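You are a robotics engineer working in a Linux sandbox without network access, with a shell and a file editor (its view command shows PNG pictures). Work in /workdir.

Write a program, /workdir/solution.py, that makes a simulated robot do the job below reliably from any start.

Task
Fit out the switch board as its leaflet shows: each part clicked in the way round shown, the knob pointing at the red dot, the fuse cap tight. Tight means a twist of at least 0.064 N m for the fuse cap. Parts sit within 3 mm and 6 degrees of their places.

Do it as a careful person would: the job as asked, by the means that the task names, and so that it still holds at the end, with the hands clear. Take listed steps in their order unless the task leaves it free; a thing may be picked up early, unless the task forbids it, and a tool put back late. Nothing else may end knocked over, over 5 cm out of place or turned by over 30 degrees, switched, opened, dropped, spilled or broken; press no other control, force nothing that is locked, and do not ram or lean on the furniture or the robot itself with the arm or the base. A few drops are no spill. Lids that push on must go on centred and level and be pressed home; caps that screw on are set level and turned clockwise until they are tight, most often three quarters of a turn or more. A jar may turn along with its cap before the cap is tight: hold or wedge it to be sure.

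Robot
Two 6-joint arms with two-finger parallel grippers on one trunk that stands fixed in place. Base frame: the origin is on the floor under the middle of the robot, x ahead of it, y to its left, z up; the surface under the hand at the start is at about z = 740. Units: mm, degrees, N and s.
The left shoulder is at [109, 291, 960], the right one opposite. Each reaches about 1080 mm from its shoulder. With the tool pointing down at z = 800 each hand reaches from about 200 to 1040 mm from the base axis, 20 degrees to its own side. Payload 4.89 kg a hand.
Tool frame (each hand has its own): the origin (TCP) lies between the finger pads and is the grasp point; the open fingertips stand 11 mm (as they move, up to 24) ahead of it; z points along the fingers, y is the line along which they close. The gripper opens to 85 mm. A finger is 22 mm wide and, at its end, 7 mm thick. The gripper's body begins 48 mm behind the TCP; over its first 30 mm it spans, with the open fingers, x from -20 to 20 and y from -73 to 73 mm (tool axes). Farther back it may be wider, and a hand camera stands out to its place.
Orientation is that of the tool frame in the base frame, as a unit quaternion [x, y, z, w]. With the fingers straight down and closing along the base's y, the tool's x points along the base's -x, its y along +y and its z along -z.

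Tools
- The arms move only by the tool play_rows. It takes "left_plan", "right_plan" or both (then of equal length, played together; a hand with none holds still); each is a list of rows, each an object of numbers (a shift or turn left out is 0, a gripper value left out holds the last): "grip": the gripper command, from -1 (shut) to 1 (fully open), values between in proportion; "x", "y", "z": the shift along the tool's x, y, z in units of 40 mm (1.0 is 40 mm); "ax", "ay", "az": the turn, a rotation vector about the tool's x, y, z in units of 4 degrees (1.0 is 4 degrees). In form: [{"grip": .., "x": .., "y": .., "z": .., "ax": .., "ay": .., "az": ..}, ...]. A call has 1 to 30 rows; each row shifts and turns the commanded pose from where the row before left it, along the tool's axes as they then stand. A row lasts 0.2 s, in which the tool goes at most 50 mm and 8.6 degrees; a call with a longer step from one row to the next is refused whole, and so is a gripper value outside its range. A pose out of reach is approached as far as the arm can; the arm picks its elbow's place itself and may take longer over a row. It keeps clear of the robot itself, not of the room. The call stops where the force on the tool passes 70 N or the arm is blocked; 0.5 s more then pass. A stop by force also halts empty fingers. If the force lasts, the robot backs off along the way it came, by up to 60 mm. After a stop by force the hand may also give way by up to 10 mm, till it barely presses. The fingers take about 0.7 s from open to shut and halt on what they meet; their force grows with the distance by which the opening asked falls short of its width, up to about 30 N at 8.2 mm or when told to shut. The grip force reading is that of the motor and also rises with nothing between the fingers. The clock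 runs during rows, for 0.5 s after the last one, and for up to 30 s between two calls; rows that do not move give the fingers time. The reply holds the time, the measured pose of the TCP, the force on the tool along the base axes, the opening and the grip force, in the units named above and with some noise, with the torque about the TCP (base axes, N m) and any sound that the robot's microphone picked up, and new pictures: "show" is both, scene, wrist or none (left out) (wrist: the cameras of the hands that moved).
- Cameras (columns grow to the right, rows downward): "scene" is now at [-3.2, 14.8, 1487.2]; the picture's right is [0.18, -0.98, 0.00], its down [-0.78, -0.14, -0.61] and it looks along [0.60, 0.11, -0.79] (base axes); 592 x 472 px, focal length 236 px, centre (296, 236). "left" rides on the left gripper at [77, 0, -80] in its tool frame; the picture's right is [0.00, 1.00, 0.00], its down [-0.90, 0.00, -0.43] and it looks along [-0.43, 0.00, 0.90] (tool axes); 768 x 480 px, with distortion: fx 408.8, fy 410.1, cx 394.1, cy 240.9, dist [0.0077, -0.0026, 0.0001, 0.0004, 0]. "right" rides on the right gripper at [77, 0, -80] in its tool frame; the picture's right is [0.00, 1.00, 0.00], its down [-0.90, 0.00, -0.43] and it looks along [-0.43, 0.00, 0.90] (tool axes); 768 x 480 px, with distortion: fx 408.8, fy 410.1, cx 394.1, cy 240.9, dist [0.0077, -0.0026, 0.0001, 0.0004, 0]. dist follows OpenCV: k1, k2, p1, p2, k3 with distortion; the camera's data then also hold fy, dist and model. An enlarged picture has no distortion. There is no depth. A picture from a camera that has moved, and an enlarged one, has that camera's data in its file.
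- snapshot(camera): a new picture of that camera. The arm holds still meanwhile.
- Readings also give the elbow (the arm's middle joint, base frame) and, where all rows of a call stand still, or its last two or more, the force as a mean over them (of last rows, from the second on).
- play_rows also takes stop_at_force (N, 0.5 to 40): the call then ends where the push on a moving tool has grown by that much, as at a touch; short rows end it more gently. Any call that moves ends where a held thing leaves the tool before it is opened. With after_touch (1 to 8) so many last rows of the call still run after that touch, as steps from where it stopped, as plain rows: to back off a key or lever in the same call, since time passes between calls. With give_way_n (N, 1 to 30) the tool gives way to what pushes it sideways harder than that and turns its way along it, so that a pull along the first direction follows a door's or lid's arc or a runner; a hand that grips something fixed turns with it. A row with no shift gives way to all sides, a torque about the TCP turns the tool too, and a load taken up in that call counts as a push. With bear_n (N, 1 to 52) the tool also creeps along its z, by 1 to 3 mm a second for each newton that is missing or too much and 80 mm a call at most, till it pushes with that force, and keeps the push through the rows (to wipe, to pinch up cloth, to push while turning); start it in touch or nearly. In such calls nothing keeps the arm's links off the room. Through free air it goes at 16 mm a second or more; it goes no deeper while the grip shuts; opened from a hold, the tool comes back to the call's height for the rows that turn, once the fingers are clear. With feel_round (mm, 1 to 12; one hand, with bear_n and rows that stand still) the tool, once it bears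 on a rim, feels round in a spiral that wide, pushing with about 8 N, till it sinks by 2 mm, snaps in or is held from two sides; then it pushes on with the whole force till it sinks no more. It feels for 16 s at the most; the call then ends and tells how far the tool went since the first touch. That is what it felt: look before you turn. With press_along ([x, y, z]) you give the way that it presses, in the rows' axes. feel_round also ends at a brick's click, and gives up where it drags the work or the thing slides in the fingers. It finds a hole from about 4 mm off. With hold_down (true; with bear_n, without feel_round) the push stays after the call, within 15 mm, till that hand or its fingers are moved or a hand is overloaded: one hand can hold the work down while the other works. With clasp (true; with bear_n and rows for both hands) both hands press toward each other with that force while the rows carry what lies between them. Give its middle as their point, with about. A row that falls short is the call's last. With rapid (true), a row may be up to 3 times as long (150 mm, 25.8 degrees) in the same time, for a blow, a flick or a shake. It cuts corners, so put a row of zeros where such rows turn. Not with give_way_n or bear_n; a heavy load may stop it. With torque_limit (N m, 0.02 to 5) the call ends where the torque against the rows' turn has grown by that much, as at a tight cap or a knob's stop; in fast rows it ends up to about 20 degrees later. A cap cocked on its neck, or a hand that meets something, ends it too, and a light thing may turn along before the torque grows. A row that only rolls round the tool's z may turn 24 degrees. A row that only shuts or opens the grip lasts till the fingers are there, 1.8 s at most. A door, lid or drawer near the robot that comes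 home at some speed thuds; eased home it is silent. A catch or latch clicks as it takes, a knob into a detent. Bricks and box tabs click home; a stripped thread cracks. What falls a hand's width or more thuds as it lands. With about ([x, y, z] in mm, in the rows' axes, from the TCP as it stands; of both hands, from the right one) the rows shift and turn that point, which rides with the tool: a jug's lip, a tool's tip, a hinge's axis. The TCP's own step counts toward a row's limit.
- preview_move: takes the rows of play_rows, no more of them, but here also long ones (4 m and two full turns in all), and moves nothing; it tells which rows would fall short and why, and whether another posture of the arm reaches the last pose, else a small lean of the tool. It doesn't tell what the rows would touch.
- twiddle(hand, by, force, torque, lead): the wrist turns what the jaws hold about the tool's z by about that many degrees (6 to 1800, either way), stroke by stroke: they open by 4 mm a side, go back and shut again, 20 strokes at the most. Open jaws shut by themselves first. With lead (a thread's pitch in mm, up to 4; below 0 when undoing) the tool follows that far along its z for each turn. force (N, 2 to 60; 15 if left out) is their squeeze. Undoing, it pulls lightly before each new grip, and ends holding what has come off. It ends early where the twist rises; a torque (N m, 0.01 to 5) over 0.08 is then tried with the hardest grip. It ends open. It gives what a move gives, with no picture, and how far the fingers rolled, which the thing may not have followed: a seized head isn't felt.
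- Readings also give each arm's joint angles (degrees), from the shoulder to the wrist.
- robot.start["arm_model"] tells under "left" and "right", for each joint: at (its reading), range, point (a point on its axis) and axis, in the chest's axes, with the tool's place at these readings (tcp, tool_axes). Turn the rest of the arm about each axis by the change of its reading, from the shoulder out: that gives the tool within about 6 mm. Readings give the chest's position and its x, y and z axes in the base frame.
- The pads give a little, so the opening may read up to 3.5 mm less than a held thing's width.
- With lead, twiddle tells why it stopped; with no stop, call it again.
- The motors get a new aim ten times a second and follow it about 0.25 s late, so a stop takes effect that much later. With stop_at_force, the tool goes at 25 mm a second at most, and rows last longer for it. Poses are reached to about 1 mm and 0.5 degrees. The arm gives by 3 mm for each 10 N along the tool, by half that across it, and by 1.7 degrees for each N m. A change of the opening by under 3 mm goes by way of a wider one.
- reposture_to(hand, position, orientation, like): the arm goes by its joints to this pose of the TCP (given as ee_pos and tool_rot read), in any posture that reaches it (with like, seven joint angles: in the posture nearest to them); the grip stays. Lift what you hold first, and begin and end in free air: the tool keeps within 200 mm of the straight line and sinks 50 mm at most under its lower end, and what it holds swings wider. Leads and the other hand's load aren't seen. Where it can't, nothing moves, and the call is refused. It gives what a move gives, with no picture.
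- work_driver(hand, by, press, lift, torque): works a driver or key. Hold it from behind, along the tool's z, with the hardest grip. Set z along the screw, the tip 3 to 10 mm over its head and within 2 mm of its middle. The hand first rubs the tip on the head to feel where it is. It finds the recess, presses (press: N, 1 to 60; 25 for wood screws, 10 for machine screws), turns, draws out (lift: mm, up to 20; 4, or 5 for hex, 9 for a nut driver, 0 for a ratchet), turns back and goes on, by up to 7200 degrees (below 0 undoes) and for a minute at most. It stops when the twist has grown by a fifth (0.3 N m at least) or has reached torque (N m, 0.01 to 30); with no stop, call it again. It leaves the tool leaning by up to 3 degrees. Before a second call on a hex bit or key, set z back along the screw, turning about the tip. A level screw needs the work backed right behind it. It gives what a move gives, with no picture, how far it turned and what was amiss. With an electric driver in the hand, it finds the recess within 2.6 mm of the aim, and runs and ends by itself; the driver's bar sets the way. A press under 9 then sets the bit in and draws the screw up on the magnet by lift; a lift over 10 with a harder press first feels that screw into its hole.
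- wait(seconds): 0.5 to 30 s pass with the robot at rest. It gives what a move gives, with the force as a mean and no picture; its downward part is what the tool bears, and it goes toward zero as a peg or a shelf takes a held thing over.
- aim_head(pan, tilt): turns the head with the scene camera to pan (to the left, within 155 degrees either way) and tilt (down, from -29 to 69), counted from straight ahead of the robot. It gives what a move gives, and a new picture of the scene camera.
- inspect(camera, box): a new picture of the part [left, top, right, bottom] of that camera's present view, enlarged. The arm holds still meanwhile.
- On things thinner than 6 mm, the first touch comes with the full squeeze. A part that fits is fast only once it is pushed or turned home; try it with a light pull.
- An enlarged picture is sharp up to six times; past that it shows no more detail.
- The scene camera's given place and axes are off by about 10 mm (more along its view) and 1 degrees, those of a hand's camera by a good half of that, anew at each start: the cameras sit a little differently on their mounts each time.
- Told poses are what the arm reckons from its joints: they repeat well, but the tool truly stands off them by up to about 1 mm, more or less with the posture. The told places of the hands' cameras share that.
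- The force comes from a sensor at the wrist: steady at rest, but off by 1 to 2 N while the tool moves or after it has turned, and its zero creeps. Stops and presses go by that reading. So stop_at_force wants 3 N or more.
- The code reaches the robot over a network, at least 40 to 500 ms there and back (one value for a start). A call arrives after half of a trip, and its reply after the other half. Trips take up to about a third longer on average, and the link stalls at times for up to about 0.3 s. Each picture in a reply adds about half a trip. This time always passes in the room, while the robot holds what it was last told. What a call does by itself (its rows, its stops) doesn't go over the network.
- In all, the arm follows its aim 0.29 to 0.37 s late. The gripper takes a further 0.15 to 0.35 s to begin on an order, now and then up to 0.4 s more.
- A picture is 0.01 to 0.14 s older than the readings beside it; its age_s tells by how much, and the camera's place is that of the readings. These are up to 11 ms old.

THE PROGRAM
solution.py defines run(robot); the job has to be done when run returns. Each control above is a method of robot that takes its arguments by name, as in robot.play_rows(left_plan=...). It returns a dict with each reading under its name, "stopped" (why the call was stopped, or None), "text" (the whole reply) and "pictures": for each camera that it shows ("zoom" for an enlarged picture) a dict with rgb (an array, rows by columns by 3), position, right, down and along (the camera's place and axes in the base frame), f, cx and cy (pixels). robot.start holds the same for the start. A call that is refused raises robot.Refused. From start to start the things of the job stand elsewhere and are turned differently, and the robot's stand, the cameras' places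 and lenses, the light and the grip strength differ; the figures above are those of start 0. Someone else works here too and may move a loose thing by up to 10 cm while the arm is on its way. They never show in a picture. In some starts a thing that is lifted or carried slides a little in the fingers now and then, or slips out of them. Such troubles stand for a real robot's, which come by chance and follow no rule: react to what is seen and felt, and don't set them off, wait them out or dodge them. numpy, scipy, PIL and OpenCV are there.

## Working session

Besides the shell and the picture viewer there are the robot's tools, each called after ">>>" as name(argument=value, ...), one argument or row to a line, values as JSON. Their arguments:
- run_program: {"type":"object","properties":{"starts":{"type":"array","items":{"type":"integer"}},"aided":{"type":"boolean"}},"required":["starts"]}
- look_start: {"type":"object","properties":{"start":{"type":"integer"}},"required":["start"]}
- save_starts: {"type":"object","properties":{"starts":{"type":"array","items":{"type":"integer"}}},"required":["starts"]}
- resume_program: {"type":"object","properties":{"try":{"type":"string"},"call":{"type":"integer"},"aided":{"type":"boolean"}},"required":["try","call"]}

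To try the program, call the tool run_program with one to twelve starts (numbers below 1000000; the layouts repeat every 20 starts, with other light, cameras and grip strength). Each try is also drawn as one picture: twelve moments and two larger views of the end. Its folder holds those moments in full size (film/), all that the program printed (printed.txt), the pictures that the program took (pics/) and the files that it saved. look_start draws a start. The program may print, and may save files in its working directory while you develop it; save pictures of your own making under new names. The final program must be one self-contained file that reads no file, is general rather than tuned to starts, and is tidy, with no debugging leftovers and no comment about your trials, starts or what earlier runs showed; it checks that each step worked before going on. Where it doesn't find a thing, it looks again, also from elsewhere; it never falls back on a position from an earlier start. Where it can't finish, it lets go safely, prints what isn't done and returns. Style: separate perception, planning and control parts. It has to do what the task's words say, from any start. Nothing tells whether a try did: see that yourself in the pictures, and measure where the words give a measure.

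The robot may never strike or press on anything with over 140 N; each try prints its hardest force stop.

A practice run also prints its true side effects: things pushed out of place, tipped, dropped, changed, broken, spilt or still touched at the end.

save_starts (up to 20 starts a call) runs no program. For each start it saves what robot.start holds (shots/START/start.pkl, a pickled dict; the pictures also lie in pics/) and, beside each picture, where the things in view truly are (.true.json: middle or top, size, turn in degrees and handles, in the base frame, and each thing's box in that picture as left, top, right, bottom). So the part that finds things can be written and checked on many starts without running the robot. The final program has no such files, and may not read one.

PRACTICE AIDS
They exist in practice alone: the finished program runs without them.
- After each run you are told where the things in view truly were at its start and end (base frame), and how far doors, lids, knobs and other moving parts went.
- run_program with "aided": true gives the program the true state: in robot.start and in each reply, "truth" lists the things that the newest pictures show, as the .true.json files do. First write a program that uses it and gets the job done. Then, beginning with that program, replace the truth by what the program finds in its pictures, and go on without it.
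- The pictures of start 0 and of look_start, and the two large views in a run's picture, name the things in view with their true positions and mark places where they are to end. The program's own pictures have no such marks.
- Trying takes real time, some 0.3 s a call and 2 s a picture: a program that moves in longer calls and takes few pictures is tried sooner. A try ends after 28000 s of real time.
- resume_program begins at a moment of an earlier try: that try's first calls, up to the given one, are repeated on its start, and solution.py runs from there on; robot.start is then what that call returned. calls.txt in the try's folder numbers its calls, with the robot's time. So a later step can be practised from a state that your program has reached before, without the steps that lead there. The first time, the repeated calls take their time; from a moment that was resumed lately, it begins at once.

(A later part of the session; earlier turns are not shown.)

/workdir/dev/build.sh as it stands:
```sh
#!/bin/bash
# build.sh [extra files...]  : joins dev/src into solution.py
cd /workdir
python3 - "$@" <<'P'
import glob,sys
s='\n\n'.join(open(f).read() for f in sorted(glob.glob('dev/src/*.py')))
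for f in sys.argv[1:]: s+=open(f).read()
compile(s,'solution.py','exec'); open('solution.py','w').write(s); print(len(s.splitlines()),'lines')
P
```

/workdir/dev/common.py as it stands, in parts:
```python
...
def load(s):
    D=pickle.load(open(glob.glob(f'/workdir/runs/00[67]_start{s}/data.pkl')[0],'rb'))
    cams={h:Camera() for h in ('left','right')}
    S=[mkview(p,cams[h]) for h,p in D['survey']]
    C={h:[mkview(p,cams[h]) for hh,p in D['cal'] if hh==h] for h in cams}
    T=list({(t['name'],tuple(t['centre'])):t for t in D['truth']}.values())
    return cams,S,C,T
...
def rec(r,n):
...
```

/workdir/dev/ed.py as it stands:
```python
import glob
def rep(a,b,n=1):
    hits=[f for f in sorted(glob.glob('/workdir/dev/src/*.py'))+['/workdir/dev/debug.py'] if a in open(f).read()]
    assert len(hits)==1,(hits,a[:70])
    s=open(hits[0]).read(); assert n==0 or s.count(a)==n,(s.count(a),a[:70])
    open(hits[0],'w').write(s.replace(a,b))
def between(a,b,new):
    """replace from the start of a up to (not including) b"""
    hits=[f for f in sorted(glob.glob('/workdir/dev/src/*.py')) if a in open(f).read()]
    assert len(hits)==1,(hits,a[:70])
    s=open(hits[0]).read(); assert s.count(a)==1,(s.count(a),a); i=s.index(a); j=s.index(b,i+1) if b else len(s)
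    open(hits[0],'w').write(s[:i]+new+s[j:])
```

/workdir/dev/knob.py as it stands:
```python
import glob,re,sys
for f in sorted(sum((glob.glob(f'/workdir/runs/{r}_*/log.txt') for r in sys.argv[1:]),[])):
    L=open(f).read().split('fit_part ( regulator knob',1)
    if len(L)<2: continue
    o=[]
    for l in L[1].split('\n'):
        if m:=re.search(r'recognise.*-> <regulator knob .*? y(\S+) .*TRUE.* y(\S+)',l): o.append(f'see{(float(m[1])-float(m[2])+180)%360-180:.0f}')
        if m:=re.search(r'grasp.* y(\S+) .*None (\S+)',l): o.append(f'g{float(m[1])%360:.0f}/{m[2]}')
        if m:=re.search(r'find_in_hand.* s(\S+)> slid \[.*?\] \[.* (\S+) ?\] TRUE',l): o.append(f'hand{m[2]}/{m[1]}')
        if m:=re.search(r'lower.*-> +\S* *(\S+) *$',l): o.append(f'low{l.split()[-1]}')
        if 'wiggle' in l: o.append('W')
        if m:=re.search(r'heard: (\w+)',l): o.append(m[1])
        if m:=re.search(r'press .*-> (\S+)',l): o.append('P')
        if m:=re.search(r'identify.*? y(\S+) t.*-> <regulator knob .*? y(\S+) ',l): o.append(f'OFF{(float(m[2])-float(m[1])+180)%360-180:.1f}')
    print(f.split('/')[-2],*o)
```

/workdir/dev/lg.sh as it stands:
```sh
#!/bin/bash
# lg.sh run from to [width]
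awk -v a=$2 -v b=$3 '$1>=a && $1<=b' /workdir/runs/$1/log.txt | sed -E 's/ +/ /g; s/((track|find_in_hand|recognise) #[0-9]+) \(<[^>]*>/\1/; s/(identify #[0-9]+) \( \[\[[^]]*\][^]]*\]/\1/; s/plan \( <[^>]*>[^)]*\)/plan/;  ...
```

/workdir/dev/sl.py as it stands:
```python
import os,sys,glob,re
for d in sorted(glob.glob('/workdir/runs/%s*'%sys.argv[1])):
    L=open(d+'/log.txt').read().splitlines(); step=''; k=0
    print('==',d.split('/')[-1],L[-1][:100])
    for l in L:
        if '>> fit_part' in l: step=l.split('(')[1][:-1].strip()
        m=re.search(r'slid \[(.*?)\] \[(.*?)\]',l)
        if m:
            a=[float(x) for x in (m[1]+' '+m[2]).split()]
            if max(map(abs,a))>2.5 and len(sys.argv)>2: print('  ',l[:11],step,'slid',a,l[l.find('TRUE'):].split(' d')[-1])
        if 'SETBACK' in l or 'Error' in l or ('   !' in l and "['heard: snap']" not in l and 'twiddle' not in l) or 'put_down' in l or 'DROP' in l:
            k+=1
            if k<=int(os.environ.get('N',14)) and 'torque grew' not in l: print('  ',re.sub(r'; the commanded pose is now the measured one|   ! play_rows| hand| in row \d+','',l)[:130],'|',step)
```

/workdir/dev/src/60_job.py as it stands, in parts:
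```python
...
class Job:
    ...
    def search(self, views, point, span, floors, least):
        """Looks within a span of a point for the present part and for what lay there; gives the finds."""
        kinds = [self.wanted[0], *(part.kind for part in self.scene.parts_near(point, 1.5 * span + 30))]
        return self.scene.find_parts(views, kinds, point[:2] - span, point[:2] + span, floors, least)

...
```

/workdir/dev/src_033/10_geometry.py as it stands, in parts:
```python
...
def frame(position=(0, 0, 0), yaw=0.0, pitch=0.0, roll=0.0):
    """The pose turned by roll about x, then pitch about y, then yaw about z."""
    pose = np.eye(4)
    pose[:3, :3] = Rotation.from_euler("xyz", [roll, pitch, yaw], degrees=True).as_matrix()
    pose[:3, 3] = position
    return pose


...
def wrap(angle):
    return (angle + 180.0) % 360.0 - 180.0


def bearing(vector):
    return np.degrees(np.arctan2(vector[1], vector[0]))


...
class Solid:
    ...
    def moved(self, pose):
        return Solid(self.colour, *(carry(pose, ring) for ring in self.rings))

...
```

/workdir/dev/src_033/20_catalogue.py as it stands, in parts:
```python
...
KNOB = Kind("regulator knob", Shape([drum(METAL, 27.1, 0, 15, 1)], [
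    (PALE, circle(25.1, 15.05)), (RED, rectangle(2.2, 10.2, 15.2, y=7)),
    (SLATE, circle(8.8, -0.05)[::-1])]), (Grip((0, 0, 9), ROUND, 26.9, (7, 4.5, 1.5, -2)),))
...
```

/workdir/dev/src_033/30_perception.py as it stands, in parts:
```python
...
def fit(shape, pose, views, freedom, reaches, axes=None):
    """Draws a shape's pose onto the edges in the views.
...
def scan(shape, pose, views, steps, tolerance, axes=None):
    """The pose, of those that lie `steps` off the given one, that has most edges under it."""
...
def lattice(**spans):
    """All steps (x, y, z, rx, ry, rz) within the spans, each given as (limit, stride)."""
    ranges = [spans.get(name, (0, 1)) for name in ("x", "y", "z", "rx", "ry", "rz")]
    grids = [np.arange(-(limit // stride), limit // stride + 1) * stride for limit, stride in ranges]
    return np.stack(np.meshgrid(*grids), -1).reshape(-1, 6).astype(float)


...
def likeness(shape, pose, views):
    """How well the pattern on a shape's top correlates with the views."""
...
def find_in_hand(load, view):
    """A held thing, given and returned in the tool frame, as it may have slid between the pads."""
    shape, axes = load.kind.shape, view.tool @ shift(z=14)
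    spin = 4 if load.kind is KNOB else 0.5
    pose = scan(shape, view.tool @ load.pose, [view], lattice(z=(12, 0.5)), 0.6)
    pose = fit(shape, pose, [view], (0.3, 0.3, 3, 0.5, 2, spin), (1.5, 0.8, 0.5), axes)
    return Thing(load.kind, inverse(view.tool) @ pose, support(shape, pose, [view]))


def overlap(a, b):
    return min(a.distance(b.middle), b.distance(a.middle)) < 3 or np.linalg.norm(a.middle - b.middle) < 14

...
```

```bash
cd /workdir && python3 - <<'E'
exec(open('dev/ed.py').read())
rep('''    spin = 4 if load.kind is KNOB else 0.5
    pose = scan(shape, view.tool @ load.pose, [view], lattice(z=(12, 0.5)), 0.6)
    pose = fit(shape, pose, [view], (0.3, 0.3, 3, 0.5, 2, spin), (1.5, 0.8, 0.5), axes)
''','''    pose = scan(shape, view.tool @ load.pose, [view], lattice(z=(12, 0.5)), 0.6)
    pose = fit(shape, pose, [view], (0.3, 0.3, 3, 0.5, 2, 0.5), (1.5, 0.8, 0.5), axes)
    if load.kind is KNOB:
        spun = max((pose @ frame(yaw=spin) for spin in range(-30, 31, 3)),
                   key=lambda spun: likeness(shape, spun, [view]))
        pose = fit(shape, spun, [view], (0.1, 0.1, 0.1, 0.1, 0.1, 4), (0.8, 0.5))
''')
E
dev/build.sh dev/debug.py; cat dev/common.py; cat > dev/t47.py <<'E'
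exec(open('/workdir/dev/common.py').read())
import glob,re
for f in sorted(sum((glob.glob(f'/workdir/runs/{r}_*/log.txt') for r in ('029','030','033','034')),[])):
    run=f.split('/')[-2]
    for l in open(f):
        if m:=re.search(r'find_in_hand #(\d+) \(<regulator knob.*-> <regulator knob .*? y(\S+) .*TRUE.* y(\S+)',l):
            try: load,view=rec(run,int(m[1]))[:2]
            except Exception as e: print(run,e); continue
            r=find_in_hand(load,view); w=r.moved(view.tool)
            print(run,'old',round(wrap(bearing(load.moved(view.tool).pose[:3,0])-float(m[3])),1),'new',round(wrap(bearing(w.pose[:3,0])-float(m[3])),1),round(r.score,2),round(likeness(KNOB.shape,w.pose,[view]),2))
E
python3 dev/t47.py
```

```text
2226 lines
import os
os.environ['OMP_NUM_THREADS']='1'; os.environ['OPENBLAS_NUM_THREADS']='1'
import glob,pickle,time,sys,json
for _f in sorted(glob.glob('/workdir/dev/src/*.py')): exec(compile(open(_f).read(),_f,'exec'))
cv2.setNumThreads(1)
np.set_printoptions(precision=2,suppress=True,linewidth=170)
NOM=np.eye(4); NOM[:3,:3]=Rotation.from_matrix(np.array([[0,1,0],[-.9027,0,-.4302],[-.4302,0,.9027]]).T).as_matrix(); NOM[:3,3]=[77,0,-80]
def mkview(pic,cam,op=85):
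    v=View(pic,cam,np.eye(4),op); v.told_tool=v.told@inverse(NOM); return v
def load(s):
    D=pickle.load(open(glob.glob(f'/workdir/runs/00[67]_start{s}/data.pkl')[0],'rb'))
    cams={h:Camera() for h in ('left','right')}
    S=[mkview(p,cams[h]) for h,p in D['survey']]
    C={h:[mkview(p,cams[h]) for hh,p in D['cal'] if hh==h] for h in cams}
    T=list({(t['name'],tuple(t['centre'])):t for t in D['truth']}.values())
    return cams,S,C,T
def draw(view,things,sc=1):
    im=cv2.resize(np.uint8(view.image.clip(0,255))[:,:,::-1],None,fx=sc,fy=sc,interpolation=cv2.INTER_CUBIC)
    for t in things:
        P,Tn,L=visible_outline(t.kind.shape,t.pose,view)
        for a,b in zip((view.project(P-Tn*L[:,None]*.25)+.5)*sc-.5,(view.project(P+Tn*L[:,None]*.25)+.5)*sc-.5):
            cv2.line(im,tuple(np.int32(a*16)),tuple(np.int32(b*16)),(255,0,255),1,cv2.LINE_AA,4)
    return im
def cmp(t,T):
    g=min((g for g in T if 'size' in g and (max(g['size'])>100)==(t.kind.shape.radius>60) and ('tray' in g['name'])==('tray' in t.kind.name)),key=lambda g:np.linalg.norm(t.middle-g['centre']))
    dy=min((wrap(bearing(t.pose[:3,0])-g['yaw']+k) for k in t.kind.turns),key=abs)
    return g,t.middle-g['centre'],dy
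KINDS={k.name:k for k in NARROW+WIDE+(CAP,KNOB,PLATE)}; KINDS['white fuse']=FUSE
def truth_thing(g):
    k=KINDS[g['name']]; return Thing(k,frame((*g['centre'][:2],g['foot_top_z'][0]),g['yaw']))
def prep(s):
    cams,S,C,T=load(s); f=f'/tmp/prep{s}.pkl'
    if not os.path.exists(f):
        panel=find_large(board_after(0),Plan(S,(300,-400),(1000,400),4),740)
        for h in cams: p=calibrate(cams[h],C[h],panel)
        L=[p,find_large(PLATE,Plan(S,(280,-650),(1100,650),3),756,PROPPED),find_leaflet(S[:4])]
        for v in S: v.covers=L[:3]
        plan=Plan(S,(280,-650),(1100,650),3)
        L+=[find_large(MODULE_TRAY,plan,740,others=L[:2])]; L+=[find_large(PLATE_TRAY,plan,740,others=[p,L[3]])]
        pickle.dump(({h:c.__dict__ for h,c in cams.items()},[t.pose for t in L]),open(f,'wb'))
    cd,ps=pickle.load(open(f,'rb'))
    for h in cams: cams[h].__dict__.update(cd[h])
    L=[Thing(k,p) for k,p in zip((board_after(0),PLATE,LEAFLET,MODULE_TRAY,PLATE_TRAY),ps)]
    for v in S: v.covers=L[:3]
    return S,L,T
def crop(v,P,things=(),r=40,out=200,txt=''):
    u=v.project(np.array(P,float)); k=out/2/(r*v.scale(np.array(P,float)))
    im=cv2.warpAffine(np.uint8(v.image.clip(0,255))[:,:,::-1],np.array([[k,0,out/2-k*u[0]],[0,k,out/2-k*u[1]]]),(out,out),flags=cv2.INTER_CUBIC)
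    for t in things:
        for a in (v.project(visible_outline(t.kind.shape,t.pose,v)[0])-u)*k+out/2: cv2.circle(im,tuple(np.int32(a*16)),10,(255,0,255),-1,cv2.LINE_AA,4)
    for i,l in enumerate(txt.split('\n')): cv2.putText(im,l,(2,12+13*i),0,.42,(255,0,0),1,cv2.LINE_AA)
    return im
def sheet(ims,cols,name='/workdir/dev/m.png'):
    ims=ims+[0*ims[0]]*(-len(ims)%cols); cv2.imwrite(name,np.vstack([np.hstack(ims[i:i+cols]) for i in range(0,len(ims),cols)]))
def rundir(r): return glob.glob(f'/workdir/runs/{r}')[0]
def getview(r,idx,cam=None):
    p,told,op,truth=pickle.load(open(f'{rundir(r)}/view_{idx:03d}.pkl','rb')); p=dict(p); p['rgb']=cv2.imdecode(p['rgb'],1)
    v=View(p,cam or Camera(),told,op); v.truth=truth; v.idx=idx; return v
def rec(r,n):
    class U(pickle.Unpickler):
        def persistent_load(s,o):
            if isinstance(o,str): return eval(o)
            if o[0]=='thing': return Thing(*o[1:])
            if o[0]=='camera': c=Camera(); c.__dict__.update(o[1]); return c
            if o[0]=='scene': c=Scene(); c.__dict__.update(o[1]); return c
            if o[0]=='view':
                c=Camera(); c.__dict__.update(o[2]); v=getview(r,o[1],c); v.covers=o[3]; return v
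    return U(open(glob.glob(f'{rundir(r)}/rec_{n:03d}_*')[0],'rb')).load()[0]
def recs(pattern,word,name=''):
    """(run, number, log line) of the recorded calls"""
    for d in sorted(glob.glob(f'/workdir/runs/{pattern}')):
        for l in (open(d+'/log.txt') if os.path.exists(d+'/log.txt') else []):
            m=re.search(word+r' #(\d+)',l)
            if m and re.search(name,l): yield d.split('/')[-1],int(m[1]),l
029_start44 old -0.2 new -0.5 0.9 0.91
029_start48 old -0.8 new -0.7 0.87 0.98
029_start51 old 0.8 new 0.4 0.92 0.95
029_start54 old -0.1 new -0.2 0.92 0.71
029_start56 old -0.4 new -0.5 0.92 0.99
029_start57 old 0.6 new -0.6 0.87 0.95
029_start59 old 0.2 new -0.9 0.93 0.95
029_start60 old 0.1 new 0.6 0.93 0.96
029_start60 old 0.0 new -0.4 0.93 0.92
029_start61 old -0.5 new -0.8 0.93 0.92
029_start62 old 0.1 new -0.5 0.9 0.86
029_start63 old 0.2 new -0.0 0.86 0.8
030_start65 old -0.1 new -0.1 0.91 0.88
033_start64 old -0.1 new 0.0 0.9 0.91
033_start66 old -0.1 new -0.6 0.92 0.93
033_start67 old 0.6 new -0.0 0.92 0.95
033_start69 old -0.3 new -0.9 0.91 0.93
033_start70 old 0.9 new 0.8 0.88 0.9
033_start71 old -0.2 new -0.2 0.91 0.94
033_start72 old -13.0 new -0.5 0.9 0.96
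033_start72 old 0.1 new 0.1 0.91 0.96
033_start74 old 0.1 new 0.2 0.9 0.71
033_start79 old -0.1 new -0.6 0.91 0.94
034_start28 old 0.3 new 0.2 0.92 0.98
034_start48 old 0.1 new -0.1 0.87 0.98
034_start48 old -0.6 new -0.6 0.92 0.96
034_start68 old -0.7 new -0.4 0.91 0.97
034_start8 old -0.1 new -0.5 0.85 0.96
```

```bash
cd /workdir && dev/lg.sh 034_start68 250 300 240 | grep -v 'track\|confirm_board'; grep -c . /dev/null; grep -l 'face plate slipped' runs/0[23]*/log.txt
```

```text
250 press ( L socket module) -> -0.16 
250 >> fit_part ( face plate)
250 plan -> (T(face plate s-1 w23.6 o35.6 [[ 841.3 -336.7 782.4] y29.7 t3.9] [[732.7 3.4 842.9] y87.2 t0.0]) True) 
253 recognise #40 v57) -> <face plate [ 842.2 -334.6 756.1] y29.7 t3.7 s0.89> TRUE face plate d[ 0.5 -0.6 0.6] y-150.0 t4 chkTrue 
253 plan -> (T(face plate s-1 w23.6 o35.6 [[ 840.3 -336.7 781.2] y29.7 t3.7] [[732.7 3.4 840.9] y87.2 t0.0]) True) 
255 feel (R [[ 840.3 -336.7 781.2] y29.7 t3.7] 5) -> False at [ 0.8 -0.4 -0.6] [ 0.4 -0.3 0. ] F[-0.6, 0.8, -0.5] 
256 grasp (R <face plate [-3.5 0. 24.4] y0.0 t180.0 s1.00> 23.60) -> None 23.5 
258 ! play_rows ['stopped in row 7 (right hand): the held thing left the tool']
258 SETBACK the face plate slipped from the grip [ 830.2 -307.8 795.1]
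258 >> recover ( )
265 find_plate #41 ( (v58 v59 v60) (756.00 742.00)) -> None (<face plate [ 843.9 -334.8 755.9] y29.5 t3.8 s0.74>) cpu2.4
265 >> fit_part ( face plate)
265 plan -> (T(face plate s-1 w23.6 o35.6 [[ 842.1 -336.7 781. ] y29.5 t3.8] [[732.7 3.4 840.9] y87.2 t0.0]) True) 
267 recognise #42 v61) -> <face plate [ 843. -335.1 756.1] y29.5 t3.8 s0.90> TRUE face plate d[ 0.3 -1.1 0.6] y-150.0 t4 chkTrue 
267 plan -> (T(face plate s-1 w23.6 o35.6 [[ 841.2 -337.2 781.2] y29.5 t3.8] [[732.7 3.4 840.9] y87.2 t0.0]) True) 
269 feel (R [[ 841.2 -337.2 781.2] y29.5 t3.8] 5) -> False at [-0.3 -0. -0.6] [0.3 0.1 0.2] F[-0.8, 0.2, 1.6] 
270 grasp (R <face plate [-4.2 0. 24.3] y0.0 t180.0 s1.00> 23.60) -> None 23.5 
271 ! play_rows ['stopped in row 4 (right hand): the held thing left the tool']
271 SETBACK the face plate slipped from the grip [ 839.3 -337. 756.9]
271 >> recover ( )
279 find_plate #43 ( (v62 v63 v64) (756.00 742.00)) -> None (<face plate [ 843.6 -334.7 755.9] y29.8 t3.8 s0.73>) cpu2.4
279 >> fit_part ( face plate)
279 plan -> (T(face plate s-1 w23.6 o35.6 [[ 841.8 -336.7 781. ] y29.8 t3.8] [[732.7 3.4 840.9] y87.2 t0.0]) True) 
281 recognise #44 v65) -> <face plate [ 843.2 -335. 756.1] y29.8 t3.8 s0.89> TRUE face plate d[ 0.5 -0. 0.6] y-150.0 t4 chkTrue 
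281 plan -> (T(face plate s-1 w23.6 o35.6 [[ 841.3 -337.1 781.2] y29.8 t3.8] [[732.7 3.4 840.9] y87.2 t0.0]) True) 
283 feel (R [[ 841.3 -337.1 781.2] y29.8 t3.8] 5) -> False at [ 0.5 -0.3 -0.4] [-0.2 -0.2 -0. ] F[-0.4, 0.8, 0.5] 
284 grasp (R <face plate [-3.7 0. 24.6] y0.0 t180.0 s1.00> 23.60) -> None 23.5 
287 find_in_hand #45 v66) -> <face plate [-3.7 -0.4 24.5] y-0.1 t179.7 s0.87> slid [ 0.1 -0.4 -0. ] [ 0.3 -0.1 -0.1] TRUE face plate d[ 0.1 -0.2 0.6] y-93.0 t0 
287 aim ( R face plate) -> [[732.8 3.3 821.4] y87.1 t0.3] 
290 feel (R [[732.8 3.3 818.4] y87.1 t0.3] 6 2.50) -> True at [-0.1 0.2 15.3] [ 0.2 -0.2 -0.2] F[-1.1, -0.8, 1.0] 
290 lower ( R face plate [[732.8 3.3 821.4] y87.1 t0.3]) -> 12.3 
295 ! play_rows ['heard: snap']
295 feel (R [[733.3 6.9 822.2] y87.2 t0.0] 15.00) -> True at [-0.1 -0.4 7.5] [0.1 0.2 0.2] F[0.4, -0.7, 1.6] 
296 press ( R face plate) -> -0.01 
296 >> fit_part ( fuse)
296 plan -> (T(fuse s-1 w6.2 o18.2 [[ 634.1 -275.4 784.1] y60.0 t0.0] [[701.1 64.8 848. ] y57.2 t0.0]) True) 
298 recognise #47 v67) -> <fuse [ 633.7 -275.6 744. ] y-93.2 t0.0 s0.60> TRUE white fuse d[ 0.7 -0.6 -0. ] y-90.0 t0 chkTrue 
298 plan -> (T(fuse s-1 w6.2 o18.2 [[ 633.7 -275.6 784.1] y56.8 t0.0] [[701.1 64.8 848. ] y57.2 t0.0]) True) 
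300 feel (R [[ 633.7 -275.6 784.1] y56.8 t0.0] 5) -> False at [0.2 0.3 0.2] [ 0.3 -0.1 -0.3] F[-1.1, 0.1, -0.2] 
0
runs/022_start23/log.txt
runs/024_start40/log.txt
runs/024_start41/log.txt
runs/024_start42/log.txt
runs/024_start43/log.txt
runs/024_start45/log.txt
runs/024_start47/log.txt
runs/031_start40/log.txt
runs/031_start41/log.txt
runs/031_start42/log.txt
runs/031_start43/log.txt
runs/033_start74/log.txt
runs/034_start68/log.txt
```

>>> run_program(
  starts=[73,75,76,77,78,80,81,82,83,85],
  aided=true,
)

```text
start 73: the program ran to its end; ended at 666 s after 329 calls; force stops 0; side effects: none; picture: runs/035_start73/film.png
truly, at the start (base frame, mm): mounting panel middle [622.0, 55.0, 768.0], turned -91.0 degrees; white fuse middle [529.0, -236.0, 760.0], turned -92.0 degrees; light switch middle [410.0, 371.0, 758.0], turned 85.0 degrees; light switch middle [569.0, 317.0, 762.0], turned 28.0 degrees; light switch middle [646.0, 359.0, 762.0], turned -106.0 degrees; light switch middle [602.0, 248.0, 762.0], turned -83.0 degrees; fan regulator middle [386.0, 305.0, 760.0], turned -168.0 degrees; fuse holder middle [742.0, 306.0, 763.0], turned 50.0 degrees; indicator lamp middle [466.0, 167.0, 757.0], turned 102.0 degrees; power switch middle [624.0, 313.0, 762.0], turned -90.0 degrees; socket module middle [481.0, 493.0, 756.0], turned 78.0 degrees; blank module middle [688.0, 289.0, 760.0], turned -10.0 degrees; fuse cap middle [549.0, -313.0, 753.0], turned -76.0 degrees; face plate middle [724.0, -311.0, 760.0], turned -99.0 degrees; regulator knob middle [530.0, -193.0, 751.0], turned -54.0 degrees; white parts tray middle [624.0, -240.0, 749.0], turned -92.0 degrees
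truly, at the end (base frame, mm): mounting panel middle [621.0, 54.0, 768.0], turned -91.0 degrees; light switch middle [657.0, 42.0, 793.0], turned -91.0 degrees; light switch middle [657.0, 87.0, 793.0], turned -91.0 degrees; light switch middle [657.0, 65.0, 793.0], turned -91.0 degrees; light switch middle [658.0, 110.0, 793.0], turned -91.0 degrees; fan regulator middle [656.0, 9.0, 795.0], turned -91.0 degrees; fuse holder middle [587.0, 111.0, 794.0], turned -91.0 degrees; indicator lamp middle [587.0, 89.0, 792.0], turned 89.0 degrees; power switch middle [586.0, 66.0, 793.0], turned -91.0 degrees; socket module middle [586.0, 32.0, 791.0], turned -91.0 degrees; blank module middle [586.0, -1.0, 791.0], turned -91.0 degrees; fuse cap middle [588.0, 111.0, 816.0], turned 94.0 degrees; face plate middle [621.0, 54.0, 801.0], turned -91.0 degrees; regulator knob middle [656.0, 9.0, 815.0], turned -91.0 degrees; green duster middle [548.0, 604.0, 753.0], its own corners [[502.0, 544.0, 746.0], [515.0, 552.0, 753.0], [489.0, 569.0, 747.0], [545.0, 537.0, 753.0]], 29% lying open; yellow cloth middle [568.0, -502.0, 759.0], its own corners [[665.0, -576.0, 741.0], [621.0, -481.0, 741.0], [455.0, -411.0, 741.0], [594.0, -498.0, 787.0]], 27% lying open

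start 75: the program ran to its end; ended at 724 s after 323 calls; force stops 0; side effects: none; picture: runs/035_start75/film.png
truly, at the start (base frame, mm): mounting panel middle [631.0, 62.0, 768.0], turned -161.0 degrees; white fuse middle [683.0, -225.0, 760.0], turned -90.0 degrees; light switch middle [604.0, 458.0, 758.0], turned -152.0 degrees; light switch middle [591.0, 258.0, 758.0], turned -145.0 degrees; light switch middle [774.0, 367.0, 762.0], turned -90.0 degrees; light switch middle [774.0, 260.0, 762.0], turned -90.0 degrees; fan regulator middle [854.0, 86.0, 760.0], turned -95.0 degrees; fuse holder middle [794.0, 494.0, 759.0], turned 129.0 degrees; indicator lamp middle [849.0, 366.0, 761.0], turned 107.0 degrees; power switch middle [795.0, 307.0, 762.0], turned 86.0 degrees; socket module middle [859.0, -50.0, 756.0], turned 113.0 degrees; blank module middle [818.0, 176.0, 756.0], turned -172.0 degrees; fuse cap middle [572.0, -338.0, 749.0], turned -166.0 degrees; face plate middle [818.0, -225.0, 760.0], turned -90.0 degrees; regulator knob middle [567.0, -120.0, 747.0], turned 155.0 degrees; white parts tray middle [778.0, 340.0, 747.0], turned -90.0 degrees
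truly, at the end (base frame, mm): mounting panel middle [631.0, 62.0, 768.0], turned -161.0 degrees; light switch middle [632.0, 25.0, 793.0], turned -161.0 degrees; light switch middle [696.0, 48.0, 793.0], turned -161.0 degrees; light switch middle [654.0, 33.0, 793.0], turned -161.0 degrees; light switch middle [675.0, 40.0, 793.0], turned -161.0 degrees; fan regulator middle [600.0, 14.0, 795.0], turned -161.0 degrees; fuse holder middle [673.0, 114.0, 794.0], turned -161.0 degrees; indicator lamp middle [652.0, 106.0, 792.0], turned 19.0 degrees; power switch middle [630.0, 99.0, 793.0], turned -161.0 degrees; socket module middle [598.0, 88.0, 791.0], turned -161.0 degrees; blank module middle [567.0, 76.0, 791.0], turned -161.0 degrees; face plate middle [631.0, 62.0, 801.0], turned 19.0 degrees; regulator knob middle [600.0, 14.0, 815.0], turned -162.0 degrees; green duster middle [698.0, 604.0, 753.0], its own corners [[652.0, 544.0, 746.0], [665.0, 552.0, 753.0], [639.0, 569.0, 747.0], [695.0, 537.0, 753.0]], 29% lying open; yellow cloth middle [718.0, -502.0, 759.0], its own corners [[815.0, -576.0, 741.0], [771.0, -481.0, 741.0], [605.0, -411.0, 741.0], [744.0, -498.0, 787.0]], 27% lying open

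start 76: the program ran to its end; ended at 696 s after 323 calls; force stops 0; side effects: none; picture: runs/035_start76/film.png
truly, at the start (base frame, mm): mounting panel middle [757.0, 5.0, 768.0], turned 20.0 degrees; white fuse middle [683.0, -275.0, 760.0], turned -90.0 degrees; light switch middle [717.0, 369.0, 762.0], turned 167.0 degrees; light switch middle [690.0, 263.0, 762.0], turned -90.0 degrees; light switch middle [774.0, 317.0, 762.0], turned -90.0 degrees; light switch middle [787.0, 213.0, 762.0], turned -116.0 degrees; fan regulator middle [875.0, 314.0, 764.0], turned 79.0 degrees; fuse holder middle [581.0, 205.0, 759.0], turned -121.0 degrees; indicator lamp middle [662.0, 377.0, 761.0], turned -165.0 degrees; power switch middle [774.0, 263.0, 762.0], turned -90.0 degrees; socket module middle [860.0, 245.0, 760.0], turned -90.0 degrees; blank module middle [1028.0, 274.0, 756.0], turned -103.0 degrees; fuse cap middle [699.0, -380.0, 753.0], turned 127.0 degrees; face plate middle [818.0, -275.0, 760.0], turned -90.0 degrees; regulator knob middle [592.0, -211.0, 747.0], turned -78.0 degrees; white parts tray middle [778.0, 290.0, 747.0], turned -90.0 degrees
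truly, at the end (base frame, mm): mounting panel middle [757.0, 5.0, 768.0], turned 20.0 degrees; light switch middle [756.0, 42.0, 793.0], turned 20.0 degrees; light switch middle [713.0, 26.0, 793.0], turned 20.0 degrees; light switch middle [734.0, 34.0, 793.0], turned 21.0 degrees; light switch middle [692.0, 19.0, 793.0], turned 20.0 degrees; fan regulator middle [787.0, 53.0, 795.0], turned 20.0 degrees; fuse holder middle [716.0, -47.0, 794.0], turned 20.0 degrees; indicator lamp middle [737.0, -40.0, 792.0], turned -160.0 degrees; power switch middle [758.0, -32.0, 793.0], turned 20.0 degrees; socket module middle [790.0, -20.0, 791.0], turned 20.0 degrees; blank module middle [822.0, -9.0, 791.0], turned -160.0 degrees; face plate middle [757.0, 5.0, 801.0], turned -161.0 degrees; regulator knob middle [787.0, 53.0, 815.0], turned 21.0 degrees; green duster middle [698.0, 554.0, 753.0], its own corners [[652.0, 494.0, 746.0], [665.0, 502.0, 753.0], [639.0, 519.0, 747.0], [695.0, 487.0, 753.0]], 29% lying open; yellow cloth middle [718.0, -552.0, 759.0], its own corners [[815.0, -626.0, 741.0], [771.0, -531.0, 741.0], [605.0, -461.0, 741.0], [744.0, -548.0, 787.0]], 27% lying open

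start 77: the program ran to its end; ended at 609 s after 321 calls; force stops 0; side effects: none; picture: runs/035_start77/film.png
truly, at the start (base frame, mm): mounting panel middle [756.0, 107.0, 768.0], turned -84.0 degrees; white fuse middle [633.0, -175.0, 760.0], turned -90.0 degrees; light switch middle [469.0, 487.0, 758.0], turned -36.0 degrees; light switch middle [487.0, 345.0, 758.0], turned 82.0 degrees; light switch middle [724.0, 417.0, 762.0], turned -90.0 degrees; light switch middle [742.0, 307.0, 762.0], turned -148.0 degrees; fan regulator middle [987.0, 372.0, 760.0], turned -72.0 degrees; fuse holder middle [820.0, 448.0, 763.0], turned 64.0 degrees; indicator lamp middle [673.0, 552.0, 757.0], turned 140.0 degrees; power switch middle [724.0, 363.0, 762.0], turned -90.0 degrees; socket module middle [832.0, 323.0, 760.0], turned 5.0 degrees; blank module middle [626.0, 363.0, 760.0], turned -179.0 degrees; fuse cap middle [545.0, -93.0, 749.0], turned -68.0 degrees; face plate middle [787.0, -227.0, 760.0], turned 15.0 degrees; regulator knob middle [477.0, -61.0, 747.0], turned 9.0 degrees; white parts tray middle [728.0, 390.0, 747.0], turned -90.0 degrees
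truly, at the end (base frame, mm): mounting panel middle [756.0, 107.0, 768.0], turned -84.0 degrees; light switch middle [793.0, 100.0, 793.0], turned -84.0 degrees; light switch middle [790.0, 123.0, 793.0], turned -84.0 degrees; light switch middle [787.0, 145.0, 793.0], turned -83.0 degrees; light switch middle [785.0, 167.0, 793.0], turned -84.0 degrees; fan regulator middle [796.0, 67.0, 795.0], turned -84.0 degrees; fuse holder middle [715.0, 159.0, 794.0], turned -84.0 degrees; indicator lamp middle [718.0, 137.0, 792.0], turned 96.0 degrees; power switch middle [720.0, 115.0, 793.0], turned -84.0 degrees; socket module middle [724.0, 81.0, 791.0], turned -84.0 degrees; blank module middle [728.0, 48.0, 791.0], turned 97.0 degrees; fuse cap middle [715.0, 159.0, 816.0], turned 117.0 degrees; face plate middle [756.0, 107.0, 801.0], turned 96.0 degrees; regulator knob middle [796.0, 67.0, 815.0], turned -84.0 degrees; green duster middle [648.0, 654.0, 753.0], its own corners [[602.0, 594.0, 746.0], [615.0, 602.0, 753.0], [588.0, 619.0, 747.0], [645.0, 587.0, 753.0]], 29% lying open; yellow cloth middle [669.0, -451.0, 759.0], its own corners [[765.0, -525.0, 741.0], [721.0, -431.0, 741.0], [555.0, -360.0, 741.0], [694.0, -447.0, 787.0]], 27% lying open

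start 78: the program ran to its end; ended at 649 s after 328 calls; force stops 0; side effects: none; picture: runs/035_start78/film.png
truly, at the start (base frame, mm): mounting panel middle [628.0, 60.0, 768.0], turned -90.0 degrees; white fuse middle [533.0, -225.0, 760.0], turned -90.0 degrees; light switch middle [369.0, 388.0, 758.0], turned -153.0 degrees; light switch middle [381.0, 329.0, 758.0], turned -110.0 degrees; light switch middle [624.0, 367.0, 762.0], turned -90.0 degrees; light switch middle [598.0, 250.0, 762.0], turned 96.0 degrees; fan regulator middle [732.0, 382.0, 764.0], turned -23.0 degrees; fuse holder middle [764.0, 28.0, 759.0], turned -177.0 degrees; indicator lamp middle [531.0, 286.0, 761.0], turned -1.0 degrees; power switch middle [624.0, 313.0, 762.0], turned -90.0 degrees; socket module middle [482.0, 174.0, 756.0], turned 4.0 degrees; blank module middle [653.0, 493.0, 756.0], turned 14.0 degrees; fuse cap middle [325.0, -285.0, 749.0], turned -110.0 degrees; face plate middle [668.0, -225.0, 760.0], turned -90.0 degrees; regulator knob middle [549.0, -126.0, 751.0], turned -61.0 degrees; white parts tray middle [628.0, -225.0, 749.0], turned -90.0 degrees
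truly, at the end (base frame, mm): mounting panel middle [628.0, 60.0, 768.0], turned -90.0 degrees; light switch middle [663.0, 49.0, 793.0], turned -90.0 degrees; light switch middle [663.0, 71.0, 793.0], turned -90.0 degrees; light switch middle [663.0, 94.0, 793.0], turned -90.0 degrees; light switch middle [663.0, 116.0, 793.0], turned -90.0 degrees; fan regulator middle [663.0, 15.0, 795.0], turned -90.0 degrees; fuse holder middle [593.0, 116.0, 794.0], turned -90.0 degrees; indicator lamp middle [593.0, 94.0, 792.0], turned -90.0 degrees; power switch middle [593.0, 71.0, 793.0], turned -90.0 degrees; socket module middle [593.0, 38.0, 791.0], turned -91.0 degrees; blank module middle [593.0, 4.0, 791.0], turned -90.0 degrees; fuse cap middle [593.0, 116.0, 816.0], turned 71.0 degrees; face plate middle [628.0, 60.0, 801.0], turned -90.0 degrees; regulator knob middle [663.0, 15.0, 815.0], turned -90.0 degrees; green duster middle [548.0, 604.0, 753.0], its own corners [[502.0, 544.0, 746.0], [515.0, 552.0, 753.0], [489.0, 569.0, 747.0], [545.0, 537.0, 753.0]], 29% lying open; yellow cloth middle [568.0, -502.0, 759.0], its own corners [[665.0, -576.0, 741.0], [621.0, -481.0, 741.0], [455.0, -411.0, 741.0], [594.0, -498.0, 787.0]], 27% lying open

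start 80: the program ran to its end; ended at 650 s after 320 calls; force stops 0; side effects: none; picture: runs/035_start80/film.png
truly, at the start (base frame, mm): mounting panel middle [549.0, 69.0, 768.0], turned 174.0 degrees; white fuse middle [533.0, -225.0, 760.0], turned -90.0 degrees; light switch middle [569.0, 417.0, 762.0], turned -11.0 degrees; light switch middle [540.0, 313.0, 762.0], turned -90.0 degrees; light switch middle [735.0, 386.0, 762.0], turned 146.0 degrees; light switch middle [710.0, 238.0, 762.0], turned 107.0 degrees; fan regulator middle [425.0, 458.0, 760.0], turned 179.0 degrees; fuse holder middle [593.0, 253.0, 763.0], turned -78.0 degrees; indicator lamp middle [402.0, 224.0, 757.0], turned 73.0 degrees; power switch middle [600.0, 309.0, 762.0], turned -15.0 degrees; socket module middle [717.0, 489.0, 756.0], turned -84.0 degrees; blank module middle [383.0, 313.0, 756.0], turned 165.0 degrees; fuse cap middle [530.0, -336.0, 753.0], turned -171.0 degrees; face plate middle [706.0, -277.0, 760.0], turned -84.0 degrees; regulator knob middle [428.0, -148.0, 747.0], turned -143.0 degrees; white parts tray middle [628.0, -225.0, 749.0], turned -90.0 degrees
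truly, at the end (base frame, mm): mounting panel middle [549.0, 69.0, 768.0], turned 174.0 degrees; light switch middle [557.0, 32.0, 793.0], turned 174.0 degrees; light switch middle [579.0, 31.0, 793.0], turned 174.0 degrees; light switch middle [534.0, 35.0, 793.0], turned 174.0 degrees; light switch middle [601.0, 28.0, 793.0], turned 174.0 degrees; fan regulator middle [501.0, 38.0, 795.0], turned 175.0 degrees; fuse holder middle [608.0, 98.0, 794.0], turned 174.0 degrees; indicator lamp middle [586.0, 100.0, 792.0], turned -6.0 degrees; power switch middle [564.0, 102.0, 793.0], turned 174.0 degrees; socket module middle [530.0, 106.0, 791.0], turned 174.0 degrees; blank module middle [496.0, 108.0, 791.0], turned 174.0 degrees; face plate middle [549.0, 69.0, 801.0], turned -6.0 degrees; regulator knob middle [501.0, 38.0, 815.0], turned 174.0 degrees; green duster middle [548.0, 604.0, 753.0], its own corners [[502.0, 544.0, 746.0], [515.0, 552.0, 753.0], [489.0, 569.0, 747.0], [545.0, 537.0, 753.0]], 29% lying open; yellow cloth middle [568.0, -502.0, 759.0], its own corners [[665.0, -576.0, 741.0], [621.0, -481.0, 741.0], [455.0, -411.0, 741.0], [594.0, -498.0, 787.0]], 27% lying open

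start 81: the program ran to its end; ended at 635 s after 323 calls; force stops 0; side effects: none; picture: runs/035_start81/film.png
truly, at the start (base frame, mm): mounting panel middle [677.0, 6.0, 768.0], turned -93.0 degrees; white fuse middle [583.0, -275.0, 760.0], turned -90.0 degrees; light switch middle [395.0, 264.0, 758.0], turned -169.0 degrees; light switch middle [590.0, 263.0, 762.0], turned -90.0 degrees; light switch middle [674.0, 317.0, 762.0], turned -90.0 degrees; light switch middle [661.0, 217.0, 762.0], turned -19.0 degrees; fan regulator middle [791.0, 377.0, 764.0], turned -7.0 degrees; fuse holder middle [509.0, 139.0, 759.0], turned -76.0 degrees; indicator lamp middle [612.0, 445.0, 757.0], turned -98.0 degrees; power switch middle [739.0, 302.0, 762.0], turned 100.0 degrees; socket module middle [584.0, 349.0, 760.0], turned 71.0 degrees; blank module middle [461.0, 268.0, 756.0], turned 67.0 degrees; fuse cap middle [564.0, -310.0, 753.0], turned -166.0 degrees; face plate middle [718.0, -275.0, 760.0], turned -90.0 degrees; regulator knob middle [446.0, -124.0, 747.0], turned 41.0 degrees; white parts tray middle [678.0, -275.0, 749.0], turned -90.0 degrees
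truly, at the end (base frame, mm): mounting panel middle [677.0, 6.0, 768.0], turned -93.0 degrees; light switch middle [712.0, -8.0, 793.0], turned -93.0 degrees; light switch middle [714.0, 37.0, 793.0], turned -93.0 degrees; light switch middle [713.0, 15.0, 793.0], turned -94.0 degrees; light switch middle [716.0, 60.0, 793.0], turned -93.0 degrees; fan regulator middle [709.0, -41.0, 795.0], turned -94.0 degrees; fuse holder middle [645.0, 64.0, 794.0], turned -93.0 degrees; indicator lamp middle [645.0, 41.0, 792.0], turned -94.0 degrees; power switch middle [643.0, 19.0, 793.0], turned -93.0 degrees; socket module middle [641.0, -15.0, 791.0], turned -93.0 degrees; blank module middle [639.0, -49.0, 791.0], turned 87.0 degrees; fuse cap middle [645.0, 64.0, 817.0], turned 14.0 degrees; face plate middle [677.0, 6.0, 801.0], turned -93.0 degrees; regulator knob middle [709.0, -41.0, 814.0], turned -93.0 degrees; green duster middle [598.0, 554.0, 753.0], its own corners [[552.0, 494.0, 746.0], [565.0, 502.0, 753.0], [539.0, 519.0, 747.0], [595.0, 487.0, 753.0]], 29% lying open; yellow cloth middle [618.0, -552.0, 759.0], its own corners [[715.0, -626.0, 741.0], [671.0, -531.0, 741.0], [505.0, -461.0, 741.0], [644.0, -548.0, 787.0]], 27% lying open

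start 82: the program ran to its end; ended at 688 s after 323 calls; force stops 0; side effects: none; picture: runs/035_start82/film.png
truly, at the start (base frame, mm): mounting panel middle [629.0, 22.0, 768.0], turned -178.0 degrees; white fuse middle [520.0, -230.0, 760.0], turned -91.0 degrees; light switch middle [421.0, 457.0, 758.0], turned -70.0 degrees; light switch middle [557.0, 311.0, 762.0], turned -90.0 degrees; light switch middle [647.0, 366.0, 762.0], turned -20.0 degrees; light switch middle [624.0, 260.0, 762.0], turned -90.0 degrees; fan regulator middle [516.0, 494.0, 760.0], turned -70.0 degrees; fuse holder middle [359.0, 233.0, 759.0], turned 102.0 degrees; indicator lamp middle [641.0, 527.0, 757.0], turned -82.0 degrees; power switch middle [624.0, 313.0, 762.0], turned -90.0 degrees; socket module middle [707.0, 177.0, 756.0], turned 19.0 degrees; blank module middle [558.0, 176.0, 756.0], turned -65.0 degrees; fuse cap middle [501.0, -268.0, 753.0], turned 158.0 degrees; face plate middle [697.0, -295.0, 760.0], turned 2.0 degrees; regulator knob middle [505.0, -135.0, 751.0], turned -17.0 degrees; green duster middle [548.0, 604.0, 753.0], its own corners [[502.0, 544.0, 746.0], [515.0, 552.0, 753.0], [489.0, 569.0, 747.0], [545.0, 537.0, 753.0]], 29% lying open
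truly, at the end (base frame, mm): mounting panel middle [629.0, 22.0, 768.0], turned -178.0 degrees; light switch middle [619.0, -14.0, 793.0], turned -178.0 degrees; light switch middle [664.0, -12.0, 793.0], turned -178.0 degrees; light switch middle [641.0, -13.0, 793.0], turned -178.0 degrees; light switch middle [686.0, -11.0, 793.0], turned -178.0 degrees; fan regulator middle [585.0, -15.0, 795.0], turned -179.0 degrees; fuse holder middle [684.0, 59.0, 794.0], turned -178.0 degrees; indicator lamp middle [661.0, 58.0, 792.0], turned 2.0 degrees; power switch middle [639.0, 57.0, 793.0], turned -178.0 degrees; socket module middle [605.0, 56.0, 791.0], turned -178.0 degrees; blank module middle [571.0, 55.0, 791.0], turned 2.0 degrees; face plate middle [629.0, 22.0, 801.0], turned 2.0 degrees; regulator knob middle [585.0, -15.0, 815.0], turned -178.0 degrees; green duster middle [548.0, 604.0, 753.0], its own corners [[502.0, 544.0, 746.0], [515.0, 552.0, 753.0], [489.0, 569.0, 747.0], [545.0, 537.0, 753.0]], 29% lying open; yellow cloth middle [568.0, -502.0, 759.0], its own corners [[665.0, -576.0, 741.0], [621.0, -481.0, 741.0], [455.0, -411.0, 741.0], [594.0, -498.0, 787.0]], 27% lying open

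start 83: the program ran to its end; ended at 699 s after 339 calls; force stops 0; side effects: none; picture: runs/035_start83/film.png
truly, at the start (base frame, mm): mounting panel middle [705.0, 11.0, 768.0], turned -90.0 degrees; white fuse middle [579.0, -285.0, 760.0], turned -84.0 degrees; light switch middle [654.0, 447.0, 758.0], turned 135.0 degrees; light switch middle [571.0, 260.0, 762.0], turned -76.0 degrees; light switch middle [674.0, 317.0, 762.0], turned -90.0 degrees; light switch middle [668.0, 193.0, 762.0], turned -112.0 degrees; fan regulator middle [918.0, 296.0, 760.0], turned -49.0 degrees; fuse holder middle [574.0, 325.0, 763.0], turned -173.0 degrees; indicator lamp middle [411.0, 366.0, 757.0], turned -163.0 degrees; power switch middle [684.0, 243.0, 762.0], turned 114.0 degrees; socket module middle [551.0, -38.0, 756.0], turned 74.0 degrees; blank module middle [511.0, 269.0, 756.0], turned -4.0 degrees; fuse cap middle [552.0, -340.0, 753.0], turned 53.0 degrees; face plate middle [743.0, -327.0, 760.0], turned 160.0 degrees; regulator knob middle [483.0, -237.0, 747.0], turned -54.0 degrees; white parts tray middle [673.0, -276.0, 749.0], turned -84.0 degrees
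truly, at the end (base frame, mm): mounting panel middle [705.0, 11.0, 768.0], turned -90.0 degrees; light switch middle [740.0, 0.0, 793.0], turned -90.0 degrees; light switch middle [740.0, 45.0, 793.0], turned -90.0 degrees; light switch middle [740.0, 23.0, 793.0], turned -90.0 degrees; light switch middle [740.0, 68.0, 793.0], turned -90.0 degrees; fan regulator middle [740.0, -33.0, 795.0], turned -90.0 degrees; fuse holder middle [669.0, 67.0, 794.0], turned -90.0 degrees; indicator lamp middle [670.0, 45.0, 792.0], turned -90.0 degrees; power switch middle [670.0, 22.0, 793.0], turned -89.0 degrees; socket module middle [670.0, -11.0, 791.0], turned -89.0 degrees; blank module middle [670.0, -45.0, 791.0], turned -90.0 degrees; face plate middle [705.0, 11.0, 801.0], turned 90.0 degrees; regulator knob middle [740.0, -33.0, 815.0], turned -90.0 degrees; green duster middle [598.0, 554.0, 753.0], its own corners [[552.0, 494.0, 746.0], [565.0, 502.0, 753.0], [539.0, 519.0, 747.0], [595.0, 487.0, 753.0]], 29% lying open; yellow cloth middle [618.0, -552.0, 759.0], its own corners [[715.0, -626.0, 741.0], [671.0, -531.0, 741.0], [505.0, -461.0, 741.0], [644.0, -548.0, 787.0]], 27% lying open

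start 85: the program ran to its end; ended at 898 s after 372 calls; force stops 0; side effects: none; picture: runs/035_start85/film.png
truly, at the start (base frame, mm): mounting panel middle [694.0, 26.0, 768.0], turned -179.0 degrees; white fuse middle [583.0, -275.0, 760.0], turned -90.0 degrees; light switch middle [606.0, 358.0, 762.0], turned 107.0 degrees; light switch middle [590.0, 263.0, 762.0], turned -90.0 degrees; light switch middle [670.0, 281.0, 762.0], turned 98.0 degrees; light switch middle [713.0, 201.0, 762.0], turned 47.0 degrees; fan regulator middle [899.0, 289.0, 760.0], turned 16.0 degrees; fuse holder middle [457.0, 354.0, 759.0], turned 157.0 degrees; indicator lamp middle [522.0, 471.0, 757.0], turned -163.0 degrees; power switch middle [784.0, 263.0, 762.0], turned 145.0 degrees; socket module middle [481.0, 174.0, 756.0], turned -68.0 degrees; blank module middle [687.0, 343.0, 760.0], turned 25.0 degrees; fuse cap middle [477.0, -282.0, 749.0], turned 24.0 degrees; face plate middle [716.0, -301.0, 760.0], turned -111.0 degrees; regulator knob middle [541.0, -118.0, 747.0], turned -5.0 degrees; white parts tray middle [678.0, 290.0, 747.0], turned -90.0 degrees
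truly, at the end (base frame, mm): mounting panel middle [626.0, 39.0, 768.0], turned -179.0 degrees; light switch middle [638.0, 5.0, 793.0], turned -179.0 degrees; light switch middle [683.0, 5.0, 793.0], turned -179.0 degrees; light switch middle [660.0, 5.0, 793.0], turned -179.0 degrees; light switch middle [615.0, 4.0, 793.0], turned -179.0 degrees; fan regulator middle [582.0, 3.0, 795.0], turned -179.0 degrees; fuse holder middle [681.0, 76.0, 794.0], turned -178.0 degrees; indicator lamp middle [658.0, 76.0, 792.0], turned -179.0 degrees; power switch middle [636.0, 74.0, 793.0], turned -179.0 degrees; socket module middle [602.0, 74.0, 791.0], turned -179.0 degrees; blank module middle [569.0, 73.0, 791.0], turned 1.0 degrees; face plate middle [626.0, 39.0, 801.0], turned -178.0 degrees; regulator knob middle [582.0, 3.0, 815.0], turned -179.0 degrees; green duster middle [598.0, 554.0, 753.0], its own corners [[552.0, 494.0, 746.0], [565.0, 502.0, 753.0], [539.0, 519.0, 747.0], [595.0, 487.0, 753.0]], 29% lying open; yellow cloth middle [618.0, -552.0, 759.0], its own corners [[715.0, -626.0, 741.0], [671.0, -531.0, 741.0], [505.0, -461.0, 741.0], [644.0, -548.0, 787.0]], 27% lying open
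```

```bash
cd /workdir; N=14 python3 dev/sl.py 035; python3 dev/knob.py 035; cat runs/035_*/printed.txt; grep -h 'screw\|holds_twist' runs/035*/log.txt | cut -c1-120; grep -h 'press.*( . fuse)' runs/035*/log.txt
```

```text
== 035_start73  329  665.5 END 14 12 0 cpu 70
    180  354.0 SETBACK the power switch is not where it was seen [623.8 313.8 762. ] | power switch
== 035_start75  323  723.6 END 14 12 0 cpu 61
== 035_start76  323  696.3 END 14 12 0 cpu 62
    204  428.9  ['left out of reach, approached as far as the arm can: row 4 (row 4: joint 3 at its end (1 is at the shoulder); short | blank module
== 035_start77  321  609.0 END 14 12 0 cpu 62
== 035_start78  328  648.8 END 14 12 0 cpu 76
== 035_start80  320  650.2 END 14 12 0 cpu 63
== 035_start81  323  634.6 END 14 12 0 cpu 62
== 035_start82  323  687.5 END 14 12 0 cpu 62
== 035_start83  339  698.6 END 14 12 0 cpu 71
     72  168.6 SETBACK the light switch is not where it was seen [569.8 259.  762. ] | light switch
== 035_start85  372  897.9 END 14 12 0 cpu 119
     61  166.7 SETBACK the mounting panel is not where it was seen | light switch
     61  166.7 >> put_down ( L [[469.1 -43.2 779.8] y-0.1 t0.4]) | light switch
035_start73 see-0 g105/26.2 hand0.3/0.86 low0.6 snap P OFF0.1
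035_start75 see1 g195/26.5 hand-0.8/0.92 snap low-0.3 P OFF-0.7
035_start76 see0 g15/26.5 hand0.4/0.87 W low2.7 snap P OFF1.3
035_start77 see0 g45/26.9 hand-0.6/0.89 snap low-0.0 P OFF-0.6
035_start78 see0 g135/26.9 hand-0.1/0.88 snap low-0.1 P OFF0.0
035_start80 see-0 g105/26.3 hand-0.6/0.86 snap low0.0 P OFF-0.1
035_start81 see-0 g30/26.9 hand0./0.90 snap low-0.4 P OFF0.1
035_start82 see0 see-0 g285/26.8 hand-1./0.90 snap low0.1 P OFF-0.1
035_start83 see0 g345/26.2 hand1.6/0.90 W low2.3 snap P OFF0.3
035_start85 see0 g330/26.8 hand-0./0.93 snap low-0.0 P OFF-0.5
 300  618.1 screw  (R 0.13 2.00) -> (544.00 True)  
 304  623.5 holds_twist  (R 0.11) -> True  
 294  669.8 screw  (R 0.13 2.00) -> (542.00 True)  
 298  676.1 holds_twist  (R 0.11) -> True  
 293  639.4 screw  (R 0.13 2.00) -> (519.00 True)  
 297  645.0 holds_twist  (R 0.11) -> True  
 292  563.5 screw  (R 0.13 2.00) -> (547.00 True)  
 296  568.3 holds_twist  (R 0.11) -> True  
 299  602.3 screw  (R 0.13 2.00) -> (542.00 True)  
 303  607.4 holds_twist  (R 0.11) -> True  
 291  601.6 screw  (R 0.13 2.00) -> (523.00 True)  
 295  607.6 holds_twist  (R 0.11) -> True  
 294  586.6 screw  (R 0.13 2.00) -> (536.00 True)  
 298  591.9 holds_twist  (R 0.11) -> True  
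 292  628.6 screw  (R 0.13 2.00) -> (525.00 True)  
 296  634.1 holds_twist  (R 0.11) -> True  
 309  644.2 screw  (R 0.13 2.00) -> (505.00 True)  
 313  649.8 holds_twist  (R 0.11) -> True  
 343  837.0 screw  (R 0.13 2.00) -> (523.00 True)  
 347  843.4 holds_twist  (R 0.11) -> True  
 277  536.2 press  ( R fuse) -> -0.26  
 271  581.7 press  ( R fuse) -> -0.48  
 270  554.3 press  ( R fuse) -> -0.31  
 269  485.0 press  ( R fuse) -> -0.14  
 276  521.1 press  ( R fuse) -> 0.03  
 268  526.2 press  ( R fuse) -> -0.12  
 270  496.5 press  ( R fuse) -> -0.38  
 268  542.0 press  ( R fuse) -> -0.23  
 286  561.2 press  ( R fuse) -> -0.30  
 320  748.7 press  ( R fuse) -> -0.49  
```

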